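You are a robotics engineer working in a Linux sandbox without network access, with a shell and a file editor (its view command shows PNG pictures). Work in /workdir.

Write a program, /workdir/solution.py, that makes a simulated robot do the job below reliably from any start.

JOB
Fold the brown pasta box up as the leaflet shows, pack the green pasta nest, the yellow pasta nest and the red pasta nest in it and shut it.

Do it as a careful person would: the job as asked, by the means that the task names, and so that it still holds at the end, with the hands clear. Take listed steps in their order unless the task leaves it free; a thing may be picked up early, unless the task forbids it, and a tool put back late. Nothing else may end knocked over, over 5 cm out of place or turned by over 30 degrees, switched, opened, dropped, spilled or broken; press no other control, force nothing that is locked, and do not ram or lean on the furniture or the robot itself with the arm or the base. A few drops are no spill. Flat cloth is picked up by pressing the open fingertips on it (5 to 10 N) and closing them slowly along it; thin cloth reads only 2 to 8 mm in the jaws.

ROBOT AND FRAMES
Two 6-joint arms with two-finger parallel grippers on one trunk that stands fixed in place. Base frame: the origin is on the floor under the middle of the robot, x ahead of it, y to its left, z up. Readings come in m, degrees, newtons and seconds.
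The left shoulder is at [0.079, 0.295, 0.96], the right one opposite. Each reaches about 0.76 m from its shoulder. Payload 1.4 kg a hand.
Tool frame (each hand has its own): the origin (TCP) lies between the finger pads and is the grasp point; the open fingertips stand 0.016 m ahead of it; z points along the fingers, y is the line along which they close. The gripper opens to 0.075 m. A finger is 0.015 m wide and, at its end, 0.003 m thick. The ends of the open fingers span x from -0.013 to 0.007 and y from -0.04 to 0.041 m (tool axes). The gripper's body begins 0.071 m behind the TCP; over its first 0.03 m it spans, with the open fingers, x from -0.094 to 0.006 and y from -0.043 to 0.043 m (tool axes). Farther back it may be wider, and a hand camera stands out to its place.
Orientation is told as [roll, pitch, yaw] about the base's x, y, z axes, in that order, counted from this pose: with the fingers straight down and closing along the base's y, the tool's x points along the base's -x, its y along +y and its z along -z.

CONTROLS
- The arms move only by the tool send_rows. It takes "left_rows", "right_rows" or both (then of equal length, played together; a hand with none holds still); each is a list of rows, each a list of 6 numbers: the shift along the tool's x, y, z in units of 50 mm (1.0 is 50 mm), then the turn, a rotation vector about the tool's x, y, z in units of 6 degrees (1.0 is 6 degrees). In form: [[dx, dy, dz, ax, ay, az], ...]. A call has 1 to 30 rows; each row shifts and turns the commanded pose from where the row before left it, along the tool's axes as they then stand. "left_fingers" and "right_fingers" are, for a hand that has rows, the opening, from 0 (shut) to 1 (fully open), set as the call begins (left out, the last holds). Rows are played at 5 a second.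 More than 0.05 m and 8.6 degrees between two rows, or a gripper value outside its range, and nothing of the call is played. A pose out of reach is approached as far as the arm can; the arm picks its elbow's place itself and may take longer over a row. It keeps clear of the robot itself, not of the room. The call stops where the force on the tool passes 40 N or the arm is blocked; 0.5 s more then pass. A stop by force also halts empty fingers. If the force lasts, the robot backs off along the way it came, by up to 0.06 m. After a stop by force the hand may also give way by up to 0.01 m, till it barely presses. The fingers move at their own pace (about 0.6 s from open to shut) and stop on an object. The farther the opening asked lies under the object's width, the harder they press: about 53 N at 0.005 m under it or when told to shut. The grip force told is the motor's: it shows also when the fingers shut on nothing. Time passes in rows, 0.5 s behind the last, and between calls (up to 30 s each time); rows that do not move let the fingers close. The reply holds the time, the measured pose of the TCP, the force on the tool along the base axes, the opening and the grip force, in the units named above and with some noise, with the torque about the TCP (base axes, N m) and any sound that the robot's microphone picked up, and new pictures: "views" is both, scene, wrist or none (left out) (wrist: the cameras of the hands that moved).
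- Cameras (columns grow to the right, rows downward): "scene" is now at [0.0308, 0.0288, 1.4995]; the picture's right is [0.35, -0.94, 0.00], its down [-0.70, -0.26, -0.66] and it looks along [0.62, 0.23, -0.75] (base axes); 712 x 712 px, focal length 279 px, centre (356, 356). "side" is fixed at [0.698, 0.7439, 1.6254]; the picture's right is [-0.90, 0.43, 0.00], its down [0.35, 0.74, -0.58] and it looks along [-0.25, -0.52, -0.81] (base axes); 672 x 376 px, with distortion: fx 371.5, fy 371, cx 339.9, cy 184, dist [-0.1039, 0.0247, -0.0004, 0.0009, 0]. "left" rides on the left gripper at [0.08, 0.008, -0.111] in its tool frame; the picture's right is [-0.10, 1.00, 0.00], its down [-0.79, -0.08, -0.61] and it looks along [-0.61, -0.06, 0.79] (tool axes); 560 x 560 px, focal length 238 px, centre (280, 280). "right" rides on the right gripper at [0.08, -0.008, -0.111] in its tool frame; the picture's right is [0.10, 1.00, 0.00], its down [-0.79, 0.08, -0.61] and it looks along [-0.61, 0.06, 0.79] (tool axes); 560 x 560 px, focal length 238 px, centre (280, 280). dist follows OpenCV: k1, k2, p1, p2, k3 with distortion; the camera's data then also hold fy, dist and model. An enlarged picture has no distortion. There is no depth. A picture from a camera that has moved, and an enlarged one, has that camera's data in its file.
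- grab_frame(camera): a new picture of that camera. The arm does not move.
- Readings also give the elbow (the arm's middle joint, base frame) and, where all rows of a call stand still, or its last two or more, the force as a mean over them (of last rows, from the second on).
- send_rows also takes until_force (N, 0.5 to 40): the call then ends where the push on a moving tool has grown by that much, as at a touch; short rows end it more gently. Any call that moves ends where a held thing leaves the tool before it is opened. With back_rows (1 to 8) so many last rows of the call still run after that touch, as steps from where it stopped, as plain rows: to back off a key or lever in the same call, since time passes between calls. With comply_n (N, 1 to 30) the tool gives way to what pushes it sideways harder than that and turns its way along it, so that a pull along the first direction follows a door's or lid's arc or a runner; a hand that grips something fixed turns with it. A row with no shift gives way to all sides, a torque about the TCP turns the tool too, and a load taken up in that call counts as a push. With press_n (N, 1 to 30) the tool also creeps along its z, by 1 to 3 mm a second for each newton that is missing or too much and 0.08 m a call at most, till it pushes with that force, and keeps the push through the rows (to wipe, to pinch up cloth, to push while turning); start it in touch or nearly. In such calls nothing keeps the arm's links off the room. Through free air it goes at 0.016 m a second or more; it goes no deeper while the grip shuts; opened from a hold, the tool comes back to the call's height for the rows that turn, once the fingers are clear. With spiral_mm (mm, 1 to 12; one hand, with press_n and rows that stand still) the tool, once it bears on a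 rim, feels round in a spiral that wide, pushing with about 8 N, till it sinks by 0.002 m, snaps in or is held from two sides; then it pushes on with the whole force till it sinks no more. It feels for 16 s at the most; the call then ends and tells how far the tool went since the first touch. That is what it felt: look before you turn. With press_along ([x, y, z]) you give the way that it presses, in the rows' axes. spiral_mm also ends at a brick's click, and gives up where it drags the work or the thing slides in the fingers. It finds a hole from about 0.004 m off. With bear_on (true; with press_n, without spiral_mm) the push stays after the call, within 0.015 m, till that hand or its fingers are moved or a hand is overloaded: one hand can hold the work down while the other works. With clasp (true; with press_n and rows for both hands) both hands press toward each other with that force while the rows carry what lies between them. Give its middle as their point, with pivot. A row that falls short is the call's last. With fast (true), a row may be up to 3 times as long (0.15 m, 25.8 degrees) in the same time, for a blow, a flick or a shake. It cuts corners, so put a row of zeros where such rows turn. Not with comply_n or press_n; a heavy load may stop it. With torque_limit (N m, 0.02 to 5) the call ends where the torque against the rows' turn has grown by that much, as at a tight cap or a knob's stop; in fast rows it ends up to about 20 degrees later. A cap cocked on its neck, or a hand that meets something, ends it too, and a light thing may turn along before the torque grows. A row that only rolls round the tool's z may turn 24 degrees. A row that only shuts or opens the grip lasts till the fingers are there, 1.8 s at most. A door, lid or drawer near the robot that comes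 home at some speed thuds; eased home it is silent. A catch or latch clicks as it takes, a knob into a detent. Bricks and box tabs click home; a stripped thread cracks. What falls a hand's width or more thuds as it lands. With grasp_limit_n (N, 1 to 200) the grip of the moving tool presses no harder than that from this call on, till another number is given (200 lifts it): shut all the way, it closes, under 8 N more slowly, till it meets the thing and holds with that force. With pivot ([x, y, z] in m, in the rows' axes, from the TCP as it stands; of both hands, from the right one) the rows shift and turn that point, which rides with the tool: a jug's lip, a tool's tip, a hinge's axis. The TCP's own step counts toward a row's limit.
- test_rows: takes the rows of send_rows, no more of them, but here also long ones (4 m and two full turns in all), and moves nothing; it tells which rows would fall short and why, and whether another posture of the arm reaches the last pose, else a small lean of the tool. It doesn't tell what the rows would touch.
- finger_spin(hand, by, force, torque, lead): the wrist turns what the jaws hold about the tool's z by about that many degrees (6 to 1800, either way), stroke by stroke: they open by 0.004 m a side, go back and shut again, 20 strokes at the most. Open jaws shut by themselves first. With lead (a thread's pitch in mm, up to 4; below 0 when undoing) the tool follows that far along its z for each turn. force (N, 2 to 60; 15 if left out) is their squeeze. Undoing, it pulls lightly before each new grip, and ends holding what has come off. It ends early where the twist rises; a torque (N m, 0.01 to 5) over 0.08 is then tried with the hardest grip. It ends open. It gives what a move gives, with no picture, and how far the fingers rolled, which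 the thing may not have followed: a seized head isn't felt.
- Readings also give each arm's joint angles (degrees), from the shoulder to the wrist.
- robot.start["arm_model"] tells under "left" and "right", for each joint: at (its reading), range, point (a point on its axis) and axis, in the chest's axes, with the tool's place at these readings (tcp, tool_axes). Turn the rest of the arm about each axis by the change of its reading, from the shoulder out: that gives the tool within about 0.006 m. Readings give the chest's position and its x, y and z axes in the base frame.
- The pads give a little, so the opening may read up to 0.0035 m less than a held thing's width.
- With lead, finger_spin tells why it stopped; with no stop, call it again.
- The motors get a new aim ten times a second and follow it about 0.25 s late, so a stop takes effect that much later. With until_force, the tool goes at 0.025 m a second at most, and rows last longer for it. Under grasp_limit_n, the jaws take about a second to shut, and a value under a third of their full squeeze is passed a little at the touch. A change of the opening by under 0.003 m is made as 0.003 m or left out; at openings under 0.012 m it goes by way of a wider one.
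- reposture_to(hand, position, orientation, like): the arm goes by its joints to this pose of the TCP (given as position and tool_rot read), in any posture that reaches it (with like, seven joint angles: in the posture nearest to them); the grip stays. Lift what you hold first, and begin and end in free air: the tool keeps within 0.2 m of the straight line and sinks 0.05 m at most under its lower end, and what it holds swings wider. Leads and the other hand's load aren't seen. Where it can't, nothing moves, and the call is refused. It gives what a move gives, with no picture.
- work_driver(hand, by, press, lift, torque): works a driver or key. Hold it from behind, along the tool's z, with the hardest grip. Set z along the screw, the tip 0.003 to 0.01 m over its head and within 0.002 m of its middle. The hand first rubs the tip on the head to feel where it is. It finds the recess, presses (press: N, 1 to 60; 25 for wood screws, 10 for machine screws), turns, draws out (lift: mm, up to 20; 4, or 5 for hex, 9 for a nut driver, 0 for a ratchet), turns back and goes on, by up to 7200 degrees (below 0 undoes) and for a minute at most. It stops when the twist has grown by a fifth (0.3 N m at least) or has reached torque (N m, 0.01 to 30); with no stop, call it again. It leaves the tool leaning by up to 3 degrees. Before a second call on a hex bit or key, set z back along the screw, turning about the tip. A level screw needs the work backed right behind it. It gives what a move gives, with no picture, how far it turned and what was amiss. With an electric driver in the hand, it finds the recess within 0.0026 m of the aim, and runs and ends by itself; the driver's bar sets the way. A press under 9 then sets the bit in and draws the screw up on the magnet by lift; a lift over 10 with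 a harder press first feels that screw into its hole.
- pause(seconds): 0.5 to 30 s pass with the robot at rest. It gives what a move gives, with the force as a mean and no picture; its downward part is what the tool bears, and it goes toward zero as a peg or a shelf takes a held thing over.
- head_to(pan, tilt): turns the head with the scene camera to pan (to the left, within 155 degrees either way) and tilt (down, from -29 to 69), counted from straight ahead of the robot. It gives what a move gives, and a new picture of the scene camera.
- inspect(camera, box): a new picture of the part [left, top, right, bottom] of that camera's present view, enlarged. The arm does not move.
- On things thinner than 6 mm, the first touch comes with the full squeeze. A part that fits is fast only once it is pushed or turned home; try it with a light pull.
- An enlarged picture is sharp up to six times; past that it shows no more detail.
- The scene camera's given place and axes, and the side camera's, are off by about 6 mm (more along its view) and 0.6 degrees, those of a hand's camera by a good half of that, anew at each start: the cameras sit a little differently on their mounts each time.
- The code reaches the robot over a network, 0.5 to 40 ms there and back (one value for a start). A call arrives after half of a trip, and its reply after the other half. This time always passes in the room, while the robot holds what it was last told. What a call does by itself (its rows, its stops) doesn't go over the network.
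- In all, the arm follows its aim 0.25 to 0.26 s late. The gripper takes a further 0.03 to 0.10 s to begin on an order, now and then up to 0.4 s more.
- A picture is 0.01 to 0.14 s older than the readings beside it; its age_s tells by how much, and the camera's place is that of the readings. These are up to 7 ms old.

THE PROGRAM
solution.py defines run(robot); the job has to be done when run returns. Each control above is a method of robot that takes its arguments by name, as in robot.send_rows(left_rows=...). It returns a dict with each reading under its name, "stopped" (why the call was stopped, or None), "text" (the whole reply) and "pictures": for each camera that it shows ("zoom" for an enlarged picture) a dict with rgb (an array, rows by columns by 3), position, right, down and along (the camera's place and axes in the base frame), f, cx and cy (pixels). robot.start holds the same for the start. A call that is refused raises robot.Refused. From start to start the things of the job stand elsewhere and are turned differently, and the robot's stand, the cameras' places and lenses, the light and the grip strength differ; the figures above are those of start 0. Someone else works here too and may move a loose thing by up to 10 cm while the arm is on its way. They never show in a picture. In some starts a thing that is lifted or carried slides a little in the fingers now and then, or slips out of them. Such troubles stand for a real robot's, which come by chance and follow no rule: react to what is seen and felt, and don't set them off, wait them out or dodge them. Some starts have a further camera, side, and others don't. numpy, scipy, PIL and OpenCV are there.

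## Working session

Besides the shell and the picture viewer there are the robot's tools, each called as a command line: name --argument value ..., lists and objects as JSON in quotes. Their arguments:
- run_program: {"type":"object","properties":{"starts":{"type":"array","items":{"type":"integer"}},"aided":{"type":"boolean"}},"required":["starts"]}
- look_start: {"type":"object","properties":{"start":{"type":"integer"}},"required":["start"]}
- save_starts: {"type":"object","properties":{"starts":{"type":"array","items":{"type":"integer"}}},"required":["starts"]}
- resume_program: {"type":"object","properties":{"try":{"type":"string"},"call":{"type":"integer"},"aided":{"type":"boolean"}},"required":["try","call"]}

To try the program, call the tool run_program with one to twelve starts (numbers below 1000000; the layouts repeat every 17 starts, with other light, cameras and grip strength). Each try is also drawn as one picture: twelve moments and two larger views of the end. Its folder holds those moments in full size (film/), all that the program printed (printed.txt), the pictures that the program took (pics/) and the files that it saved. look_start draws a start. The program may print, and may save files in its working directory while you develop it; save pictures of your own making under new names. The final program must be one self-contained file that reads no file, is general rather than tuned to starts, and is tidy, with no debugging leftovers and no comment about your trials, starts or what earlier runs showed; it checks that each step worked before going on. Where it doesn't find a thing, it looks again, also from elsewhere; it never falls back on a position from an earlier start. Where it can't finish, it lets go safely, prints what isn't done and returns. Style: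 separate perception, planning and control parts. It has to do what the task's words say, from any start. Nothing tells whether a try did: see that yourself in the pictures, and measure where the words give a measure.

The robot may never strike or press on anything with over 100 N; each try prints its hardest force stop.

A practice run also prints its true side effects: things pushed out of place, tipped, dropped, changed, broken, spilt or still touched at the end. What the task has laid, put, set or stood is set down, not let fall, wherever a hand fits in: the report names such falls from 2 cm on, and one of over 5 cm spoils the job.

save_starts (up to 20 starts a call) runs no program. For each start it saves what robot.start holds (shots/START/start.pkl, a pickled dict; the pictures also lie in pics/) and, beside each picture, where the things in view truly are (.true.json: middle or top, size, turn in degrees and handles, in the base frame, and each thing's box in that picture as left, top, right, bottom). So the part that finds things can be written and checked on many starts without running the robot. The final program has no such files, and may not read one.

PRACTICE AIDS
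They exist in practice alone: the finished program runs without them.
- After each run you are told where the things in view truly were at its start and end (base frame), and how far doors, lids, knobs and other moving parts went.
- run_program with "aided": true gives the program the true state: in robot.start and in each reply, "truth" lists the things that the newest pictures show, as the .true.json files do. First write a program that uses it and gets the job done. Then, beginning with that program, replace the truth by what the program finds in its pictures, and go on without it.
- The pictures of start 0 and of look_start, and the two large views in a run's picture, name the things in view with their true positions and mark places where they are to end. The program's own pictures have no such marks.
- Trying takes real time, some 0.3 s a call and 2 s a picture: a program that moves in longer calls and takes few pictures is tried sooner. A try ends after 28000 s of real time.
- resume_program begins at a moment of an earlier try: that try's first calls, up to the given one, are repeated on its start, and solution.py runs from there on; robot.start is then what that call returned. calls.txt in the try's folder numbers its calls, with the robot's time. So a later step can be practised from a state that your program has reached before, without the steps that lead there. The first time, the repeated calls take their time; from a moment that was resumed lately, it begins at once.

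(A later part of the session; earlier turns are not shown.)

View /tmp/g.png

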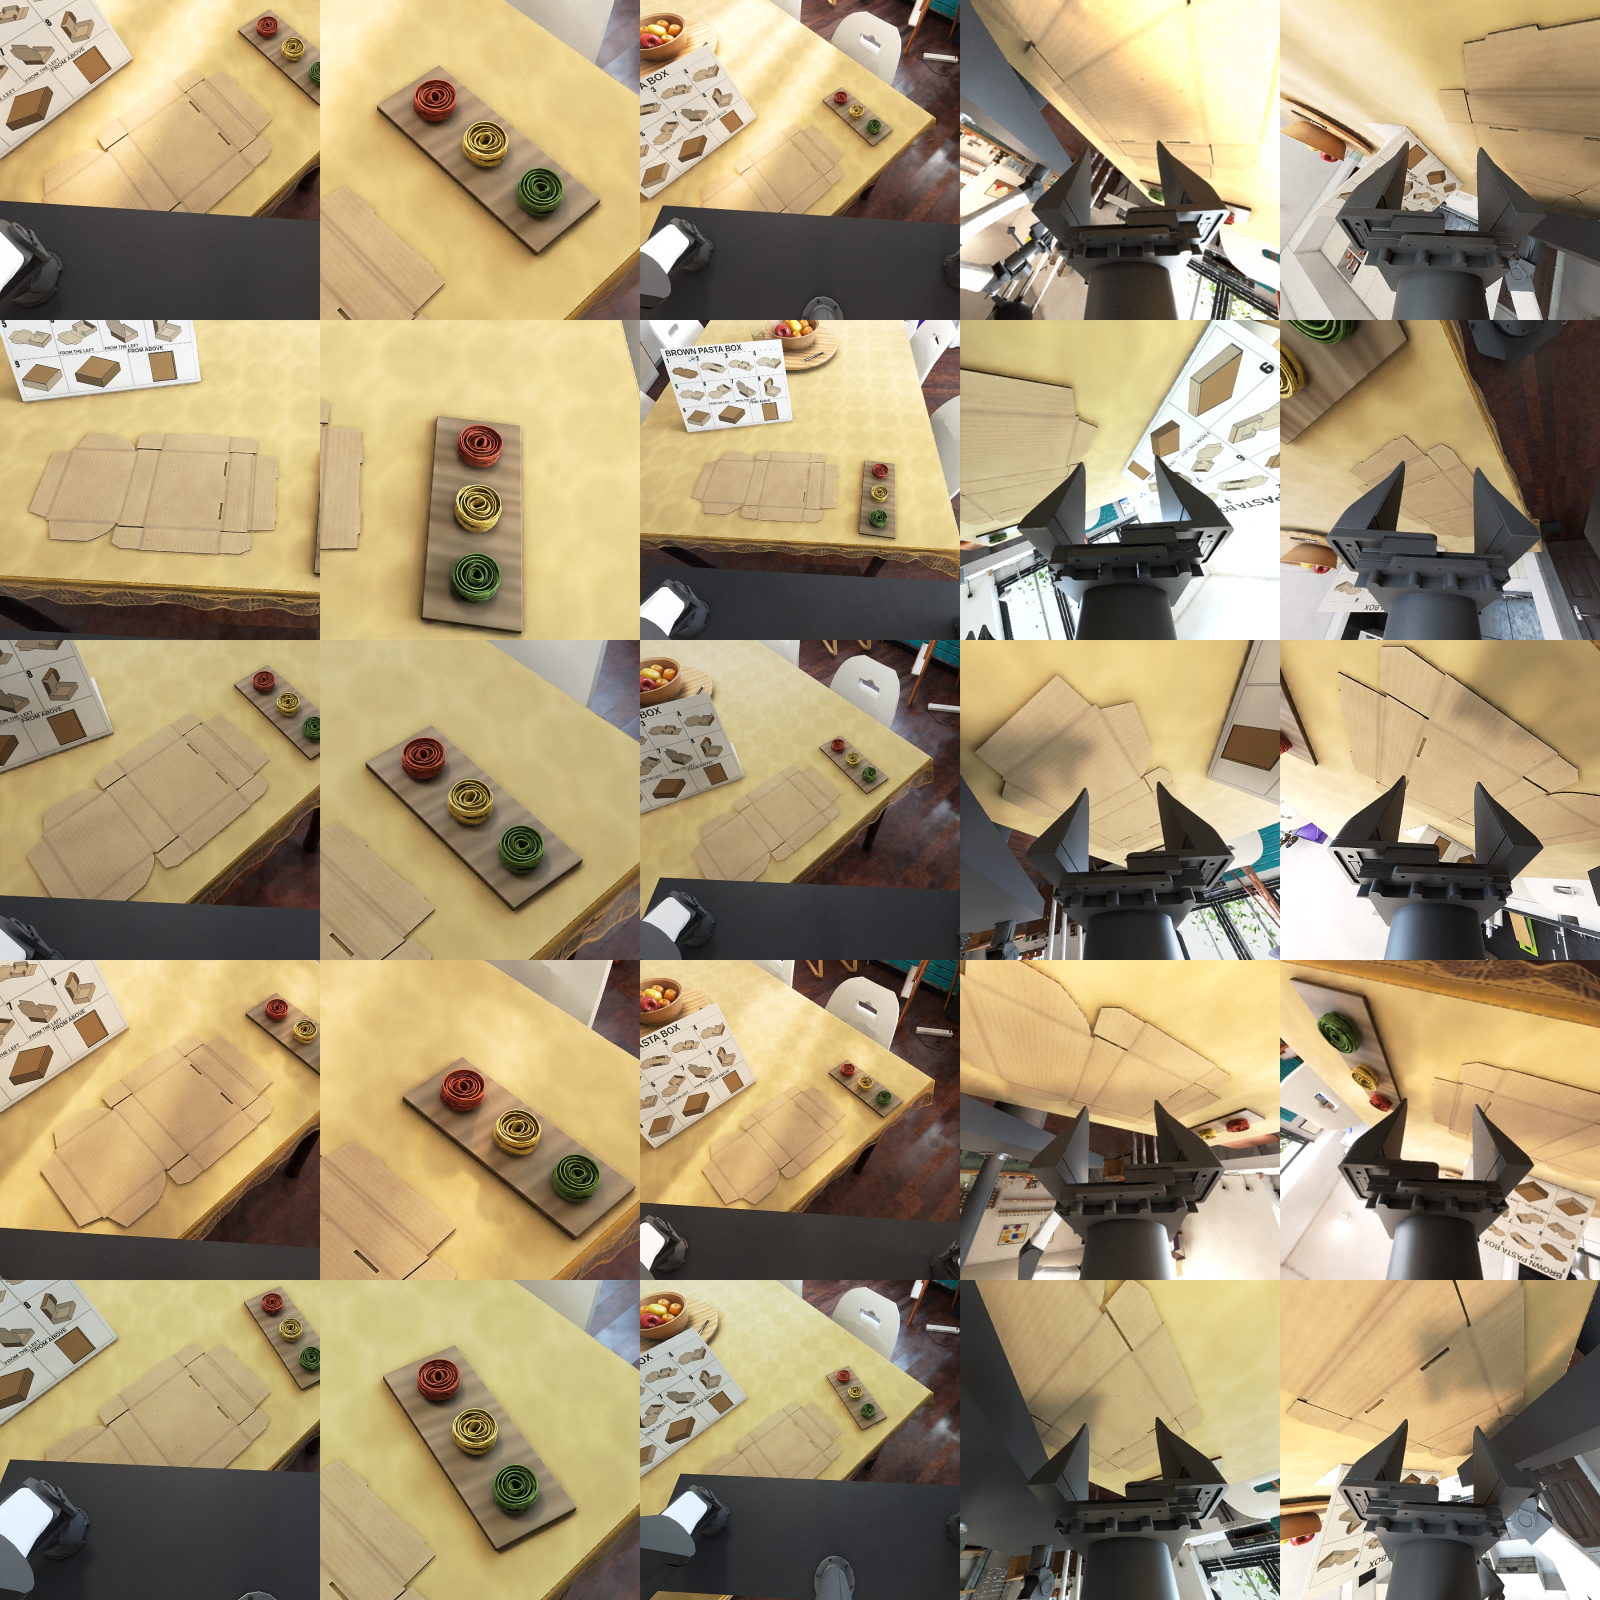

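```bash
cd /workdir; ls; wc -l src/* dev/*.py
```

```text
dev
last.sh
lid.sh
log.txt
mk.sh
pics
runs
shots
show.sh
solution.py
src
start0
   118 src/a_math.py
   161 src/b_shapes.py
   138 src/c_arm.py
   203 src/d_vision.py
   304 src/e_plan.py
    71 src/f_rig.py
    87 dev/base.py
    16 dev/collect.py
    26 dev/dry.py
    22 dev/e1.py
    22 dev/e10.py
    18 dev/e11.py
    17 dev/e12.py
    12 dev/e13.py
     7 dev/e14.py
     9 dev/e15.py
    26 dev/e16.py
    18 dev/e17.py
     6 dev/e18.py
    16 dev/e19.py
    25 dev/e2.py
    12 dev/e20.py
     9 dev/e21.py
    11 dev/e22.py
     6 dev/e3.py
    20 dev/e4.py
    38 dev/e5.py
    25 dev/e6.py
    18 dev/e7.py
     6 dev/e8.py
    12 dev/e9.py
    12 dev/grid.py
    62 dev/kin.py
    50 dev/lab.py
    13 dev/lab2.py
   295 dev/lab3.py
    62 dev/ops.py
    66 dev/vis0.py
  2039 total
```

```bash
cd /workdir; cat src/a_math.py src/b_shapes.py src/c_arm.py
```

```text
"""Folds a pasta box from its flat blank, packs three pasta nests in it and shuts it.

Lengths are in mm, angles in degrees (joint angles in radians) and forces in N.
"""
import itertools

import cv2
import numpy as np
from scipy.ndimage import gaussian_filter1d
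from scipy.optimize import least_squares
from scipy.spatial.distance import cdist
from scipy.spatial.transform import Rotation

HANDS = ('left', 'right')
X, Y, Z = np.eye(3)


class Trouble(Exception):
    """A step of the job can't be done."""


# ======================================================================================
# Geometry
# ======================================================================================

def sind(angle):
    return np.sin(np.radians(angle))


def cosd(angle):
    return np.cos(np.radians(angle))


def unit(v):
    v = np.asarray(v, float)
    return v / (np.linalg.norm(v, axis=-1, keepdims=True) + 1e-12)


def dot(a, b):
    return (a * b).sum(-1)


def turn(axis, degrees):
    """Rotation matrices about one axis."""
    x, y, z = unit(axis)
    k = np.array([[0, -z, y], [z, 0, -x], [-y, x, 0]])
    a = np.radians(degrees)[..., None, None]
    return np.eye(3) + np.sin(a) * k + (1 - np.cos(a)) * (k @ k)


def rotate(rotation, v):
    return (rotation @ np.asarray(v, float)[..., None])[..., 0]


def pose(position=(0, 0, 0), rotation=np.eye(3)):
    position = np.asarray(position, float)
    out = np.zeros(np.broadcast_shapes(position.shape[:-1], rotation.shape[:-2]) + (4, 4))
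    out[..., :3, :3], out[..., :3, 3], out[..., 3, 3] = rotation, position, 1
    return out


def inverse(frame):
    back = np.swapaxes(frame[..., :3, :3], -1, -2)
    return pose(-rotate(back, frame[..., :3, 3]), back)


def place(frame, points):
    """Points (n, 3), or one point, carried by each of the frames."""
    points = np.asarray(points, float)
    if points.ndim == 1:
        return rotate(frame[..., :3, :3], points) + frame[..., :3, 3]
    return points @ np.swapaxes(frame[..., :3, :3], -1, -2) + frame[..., None, :3, 3]


def swing(point, axis, degrees):
    """The motion of turning about a line."""
    rotation = turn(axis, degrees)
    return pose(point - rotate(rotation, point), rotation)


def twist(v):
    """The pose for a shift and a rotation vector (radians)."""
    return pose(v[:3], Rotation.from_rotvec(v[3:6]).as_matrix())


def untwist(frame):
    return np.concatenate([frame[..., :3, 3], Rotation.from_matrix(frame[..., :3, :3]).as_rotvec()], -1)


def between(a, b, share):
    step = untwist(inverse(a) @ b)
    return a @ twist(step * share)


def resample(wanted, given, rows):
    return np.stack([np.interp(wanted, given, column) for column in np.transpose(rows)], -1)


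def nearest_rotation(matrix):
    u, _, v = np.linalg.svd(matrix)
    return u @ v


def angle_about(axis, a, b):
    """Signed angle (radians) from a to b, seen along the axis."""
    return np.arctan2(dot(np.cross(a, b), axis), dot(a, b) - dot(a, axis) * dot(b, axis))


def pointing(z, x):
    """The rotation whose z axis is z and whose x axis is as near to x as it can be."""
    z = unit(z)
    x = unit(x - z * dot(z, np.asarray(x, float))[..., None])
    return np.stack([x, np.cross(z, x), z], -1)


def held_at(point, rotation, spot):
    """The tool pose that has its spot (tool frame) at the point."""
    return pose(point - rotate(rotation, spot), rotation)


# ======================================================================================
# Model of the box
# ======================================================================================
# The box's frame has its origin under the middle of the base, +y toward the lid and +z up.

CARD = 2.6
WALL = 48.0


class Block:
    """A convex outline (anticlockwise), drawn out from one height to another, at a pose."""

    def __init__(self, frame, outline, low, high):
        self.frame, self.outline, self.low, self.high = frame, np.array(outline, float), low, high
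        along = unit(np.roll(self.outline, -1, 0) - self.outline)
        self.normals = along[:, ::-1] * [1, -1]

    def distance(self, points):
        local = (points - self.frame[:3, 3]) @ self.frame[:3, :3]
        across = (local[..., :2] @ self.normals.T - dot(self.outline, self.normals)).max(-1)
        upward = np.maximum(self.low - local[..., 2], local[..., 2] - self.high)
        return np.hypot(np.maximum(across, 0), np.maximum(upward, 0)) + np.minimum(np.maximum(across, upward), 0)

    def hides(self, eye, points):
        """Which of the points the block hides from the eye."""
        eye = place(inverse(self.frame), eye)
        rays = place(inverse(self.frame), points) - eye
        normals = np.vstack([np.c_[self.normals, np.zeros(len(self.normals))], Z, -Z])
        room = np.r_[dot(self.outline, self.normals), self.high, -self.low] - normals @ eye
        rate = rays @ normals.T
        share = room / np.where(np.abs(rate) < 1e-9, 1e-9, rate)
        enter = np.where(rate < 0, share, 0).max(1)
        return np.maximum(enter, 0) < np.minimum(np.where(rate >= 0, share, 1).min(1), 1)


def rectangle(left, right, near, far):
    return [(left, near), (right, near), (right, far), (left, far)]


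class Panel:
    """A panel of the flat blank: what it hangs on, its crease, the way it sticks out and its outline."""

    def __init__(self, parent, crease, outward, outline):
        self.parent, self.outline = parent, np.array(outline, float)
        self.crease, self.outward = np.array([*crease, CARD / 2]), np.array([*outward, 0.0])
        self.axis = np.cross(self.outward, Z)
        self.length = ((self.outline - crease) @ outward).max()

    def mirrored(self):
        flip = np.array([-1, 1])
        return Panel(self.parent.replace('right', 'left'), self.crease[:2] * flip, self.outward[:2] * flip,
                     self.outline[::-1] * flip)


def _panels():
    right = {
        'right side': Panel('base', (91.5, 0), (1, 0), rectangle(91.5, 139.5, -73.6, 73.6)),
        'right front ear': Panel('right side', (116, -73.2), (0, -1), [
            (94.5, -73.2), (94.5, -133.5), (127.5, -133.5), (137.5, -113.5), (137.5, -73.2)]),
        'right back ear': Panel('right side', (116, 73.2), (0, 1), [
            (94.5, 73.2), (137.5, 73.2), (137.5, 109.6), (127.5, 129.6), (94.5, 129.6)]),
        'right wing': Panel('lid', (87, 196.5), (1, 0), [
            (87, 131.5), (97, 136), (103, 140), (115, 156), (126.3, 176), (126.3, 247.5), (87, 262)])}
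    return {
        'base': Panel(None, (0, 0), (0, 1), rectangle(-91.5, 91.5, -76.5, 76.5)),
        'front wall': Panel('base', (0, -76.5), (0, -1), rectangle(-92.3, 92.3, -124.5, -76.5)),
        'wall top': Panel('front wall', (0, -124.5), (0, -1), rectangle(-88.3, 88.3, -131.1, -124.5)),
        'inner wall': Panel('wall top', (0, -131.1), (0, -1), [(-85.6, -178), (85.6, -178), (88.3, -131.1), (-88.3, -131.1)]),
        'back wall': Panel('base', (0, 76.5), (0, 1), rectangle(-91.5, 91.5, 76.5, 124.7)),
        'lid': Panel('back wall', (0, 124.7), (0, 1), rectangle(-87, 87, 124.7, 267.7)),
        'flap': Panel('lid', (0, 267.7), (0, 1), [(-81.4, 267.7), (81.4, 267.7), (69.7, 308.5), (-69.7, 308.5)]),
        **right, **{name.replace('right', 'left'): panel.mirrored() for name, panel in right.items()}}


PANELS = _panels()


class Box:
    """Where the box is and how far each of its creases is folded."""

    def __init__(self, frame, angles=None):
        self.frame = frame
        self.angles = {name: 0.0 for name in PANELS} | (angles or {})

    def folded(self, angles):
        return Box(self.frame, self.angles | angles)

    def at(self, frame):
        return Box(frame, self.angles)

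    def panel(self, name):
        """What carries a panel's points from the flat blank to their place in the room."""
        panel = PANELS[name]
        if panel.parent is None:
            return self.frame
        return self.panel(panel.parent) @ swing(panel.crease, panel.axis, self.angles[name])

    def blocks(self):
        return {name: Block(self.panel(name), panel.outline, 0, CARD) for name, panel in PANELS.items()}


# ======================================================================================
# Shape of the robot
# ======================================================================================

PLATFORM = Block(np.eye(4), rectangle(-72, 160, -415, 415), 820, 900)
TIP = 16.0
FULL_GAP = 75.0


def _balls(first, last, count, radius):
    return np.c_[np.linspace(first, last, count), np.full(count, radius)]


def _finger():
    """Balls (x, y, z, radius) that fill a finger whose pad lies at y = 0."""
    rows = []
    for z in (14.7, 11, 7, 2, -4, -10, -17, -24, -32, -40, -48):
        radius = np.interp(z, [-45, -8, 16], [11, 2.8, 1.25])
        back = np.interp(z, [-42, -34, -22, 7, 16], [-94, -65, -45, -13, -4])
        count = int((6 - back - 2 * radius) / max(5, 1.6 * radius)) + 2
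        rows.append(_balls((back + radius, radius, z), (6 - radius, radius, z), count, radius))
    return np.vstack(rows)


FINGER = _finger()
PALM = np.vstack([_balls((x, -29, -70), (x, 29, -70), 4, 15) for x in np.linspace(-80, -8, 5)]
                 + [_balls((-44, 0, -105), (-44, 0, -150), 3, 34), _balls((0, 0, -115), (60, 0, -115), 5, 9),
                    [(82, 0, -113, 25)]])


def hand_balls(gap):
    """Balls that fill the gripper, in the tool's frame."""
    finger = FINGER + [0, gap / 2, 0, 0]
    return np.vstack([finger, finger * [1, -1, 1, 1], PALM])


def rough_hand(gap):
    """A few balls round the gripper, in the tool's frame."""
    half = np.array([(0, 2, 8, 9), (-9, 3, -8, 15), (-17, 6, -32, 23), (-58, 9, -48, 24)]) + [0, gap / 2, 0, 0]
    half = np.vstack([half, (-70, 20, -70, 30), (-18, 20, -70, 30)])
    return np.vstack([half, half * [1, -1, 1, 1], (-44, 0, -108, 35), (-44, 0, -145, 35), (15, 0, -115, 14), (45, 0, -115, 14),
                      (82, 0, -113, 25)])


def carry(frames, balls):
    centres = place(frames, balls[:, :3])
    return np.concatenate([centres, np.broadcast_to(balls[:, 3:], centres.shape[:-1] + (1,))], -1)


def clearance(balls, blocks):
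    """The least distance from the balls (..., n, 4) to any of the blocks."""
    return np.min([(block.distance(balls[..., :3]) - balls[..., 3]).min(-1) for block in blocks], 0)


def apart(a, b):
    """The least distance from the balls a (..., n, 4) to the balls b (k, 4)."""
    distances = cdist(a[..., :3].reshape(-1, 3), b[:, :3]) - b[:, 3]
    return (distances.min(1).reshape(a.shape[:-1]) - a[..., 3]).min(-1)


# ======================================================================================
# Model of an arm
# ======================================================================================

class Chain:
    """The six joints of an arm, as the robot describes them."""

    USED = [0, 1, 3, 4, 5, 6]

    def __init__(self, start, hand):
        model = start['arm_model'][hand]
        chest = np.array(start['chest position']) * 1000
        self.home = np.radians(model['at'])[self.USED]
        self.low, self.high = np.radians(model['range'])[self.USED].T
        self.points = np.array(model['point'])[self.USED] * 1000 + chest
        self.axes = unit(np.array(model['axis'])[self.USED])
        self.tool = pose(np.array(model['tcp']) * 1000 + chest, nearest_rotation(np.array(model['tool_axes']).T))
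        self.wrist = self.points[5] + self.axes[5] * dot(self.points[4] - self.points[5], self.axes[5])

    def links(self, q):
        """How each link has moved from its home pose: (..., 6, 4, 4)."""
        moved, out = np.eye(4), []
        for i in range(6):
            moved = moved @ swing(self.points[i], self.axes[i], np.degrees(q[..., i] - self.home[i]))
            out.append(moved)
        return np.stack(out, -3)

    def forward(self, q):
        return self.links(q)[..., 5, :, :] @ self.tool

    def joints(self, q):
        """A point on each joint's axis, and that axis."""
        links = self.links(q)
        return rotate(links[..., :3, :3], self.points) + links[..., :3, 3], rotate(links[..., :3, :3], self.axes)

    def balls(self, q):
        """Balls that fill the upper arm, the forearm and the wrist."""
        p, links = self.points, self.links(q)
        outward = unit(p[4] - self.wrist)
        parts = {1: _balls(p[1] + 90 * unit(p[2] - p[1]), p[2], 4, 55), 2: _balls(p[2] + 45 * Z, p[3], 7, 44),
                 3: np.vstack([_balls(p[3], p[3] + 30 * outward, 2, 42), _balls(self.wrist, self.wrist + 62 * outward, 3, 38)])}
        return np.concatenate([carry(links[..., link, :, :], balls) for link, balls in parts.items()], -2)

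    def torques(self, q, point, force):
        """The joint torques (N m) that make the tool push with a force at a point."""
        points, axes = self.joints(q)
        return dot(axes, np.cross(point[..., None, :] - points, np.asarray(force)[..., None, :])) / 1000

    def solve(self, tool):
        """Joint angles for tool poses. Beyond reach the elbow comes out past straight."""
        p, a = self.points, self.axes
        moved = tool @ inverse(self.tool)
        normal = a[1]
        wrist = place(moved, self.wrist) - p[0]
        outward = np.cross(normal, Z)
        d0 = angle_about(a[0], outward * np.sign(outward @ (self.wrist - p[0])), wrist)
        back = turn(a[0], -np.degrees(d0))
        wrist, rest = rotate(back, wrist) + p[0], back @ moved[..., :3, :3]
        aim = rotate(rest, a[5])
        d4 = (np.arcsin(np.clip(aim @ normal, -1, 1)) - np.arcsin(a[5] @ normal)) * np.sign(np.cross(a[4], a[5]) @ normal)
        tilt = turn(a[4], np.degrees(d4))
        pitch = angle_about(normal, rotate(tilt, a[5]), aim)
        lean = turn(normal, np.degrees(pitch))
        d5 = angle_about(a[5], a[4], rotate(np.swapaxes(lean @ tilt, -1, -2) @ rest, a[4]))
        span = wrist - rotate(lean, self.wrist - p[3]) - p[1]
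        upper, fore = p[2] - p[1], p[3] - p[2]
        cosine = (dot(span, span) - upper @ upper - fore @ fore) / (2 * np.sqrt((upper @ upper) * (fore @ fore)))
        bend = np.arccos(np.clip(cosine, -1, 1)) - np.clip(3 * (cosine - 1), 0, 1)
        bent = angle_about(normal, upper, fore)
        d2 = np.sign(bent) * bend - bent
        d1 = angle_about(normal, upper + rotate(turn(normal, np.degrees(d2)), fore), span)
        q = self.home + np.stack([d0, d1, d2, pitch - d1 - d2, d4, d5], -1)
        middle = (self.low + self.high) / 2
        return (q - middle + np.pi) % (2 * np.pi) - np.pi + middle

    def margin(self, q):
        """Degrees left to the nearest joint's end, or to a stretched elbow."""
        low = np.maximum(self.low, np.radians([-180, -180, 20, -180, -180, -180]))
        return np.degrees(np.minimum(q - low, self.high - q).min(-1))


class Arm:
    """An arm with what is known of how its true pose differs from its readings."""

    STIFFNESS = np.array([310, 300, 300, 20, 18, 12.0])
    REST = np.radians([-50, -30, 108, 74, 90, 0])
    FRICTION = np.array([1.0, 1.5, 1.5, 0.12, 0.1, 0.1])
    GIVE = np.array([1.5, 1.1, 1.0, 7.5, 5.4, 10.0]) / 1000

    def __init__(self, start, hand):
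        self.hand = hand
        self.chain = Chain(start, hand)
        self.offsets, self.shift, self.mount = np.zeros(6), np.zeros(3), np.zeros(6)
        self.camera = inverse(self.read_pose(start)) @ camera_pose(start['pictures'][hand])
        self.camera[:3, 3] = 80, 7.5 if hand == 'left' else -7.5, -111

    def read_pose(self, reply):
        rotation = Rotation.from_euler('xyz', reply[self.hand + '_tool_rot'], degrees=True).as_matrix()
        return pose(np.array(reply[self.hand + '_position']) * 1000, rotation * [-1, 1, -1])

    def read_joints(self, reply):
        return self.chain.solve(self.read_pose(reply))

    def sag(self, q):
        """How far the hand's weight bends the wrist beyond what the motors read."""
        return self.GIVE * self.chain.torques(q, place(self.chain.forward(q), (-40, 0, -110)), (0, 0, -9.0)) * (np.arange(6) > 2)

    def true_joints(self, q, aim=None):
        """The joints' true angles at readings q, with the motors aiming at aim."""
        torque = 0 if aim is None else self.STIFFNESS * (aim - q)
        return q + self.offsets + self.sag(q) - self.GIVE * torque

    def tool(self, q):
        return pose(self.shift) @ self.chain.forward(q)

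    def solve(self, tool):
        return self.chain.solve(pose(-self.shift) @ tool)

    def outline(self, q, gap):
        """Balls round the arm and its hand."""
        return np.concatenate([self.chain.balls(q) + [*self.shift, 0], carry(self.tool(q), rough_hand(gap))], -2)

    def aim(self, q, force=(0, 0, 0), spot=(0, 0, 0)):
        """What to tell the motors, so that the joints truly stand at q while the tool's spot pushes with the force."""
        tool = self.chain.forward(q)
        torque = self.chain.torques(q, tool[..., :3, 3] + rotate(tool[..., :3, :3], spot), force)
        return q - self.offsets - self.sag(q) + torque * (1 / self.STIFFNESS + self.GIVE)

    def push(self, q, aim, spot):
        """The force with which the tool's spot pushes, as the motors' lag shows it."""
        levers = self.chain.torques(q, place(self.chain.forward(q), spot), np.eye(3)).T
        return np.linalg.lstsq(levers / self.FRICTION[:, None], self.STIFFNESS * (aim - q) / self.FRICTION, rcond=None)[0]


def camera_pose(picture):
    return pose(np.array(picture['position']) * 1000, nearest_rotation(np.c_[picture['right'], picture['down'], picture['along']]))
```

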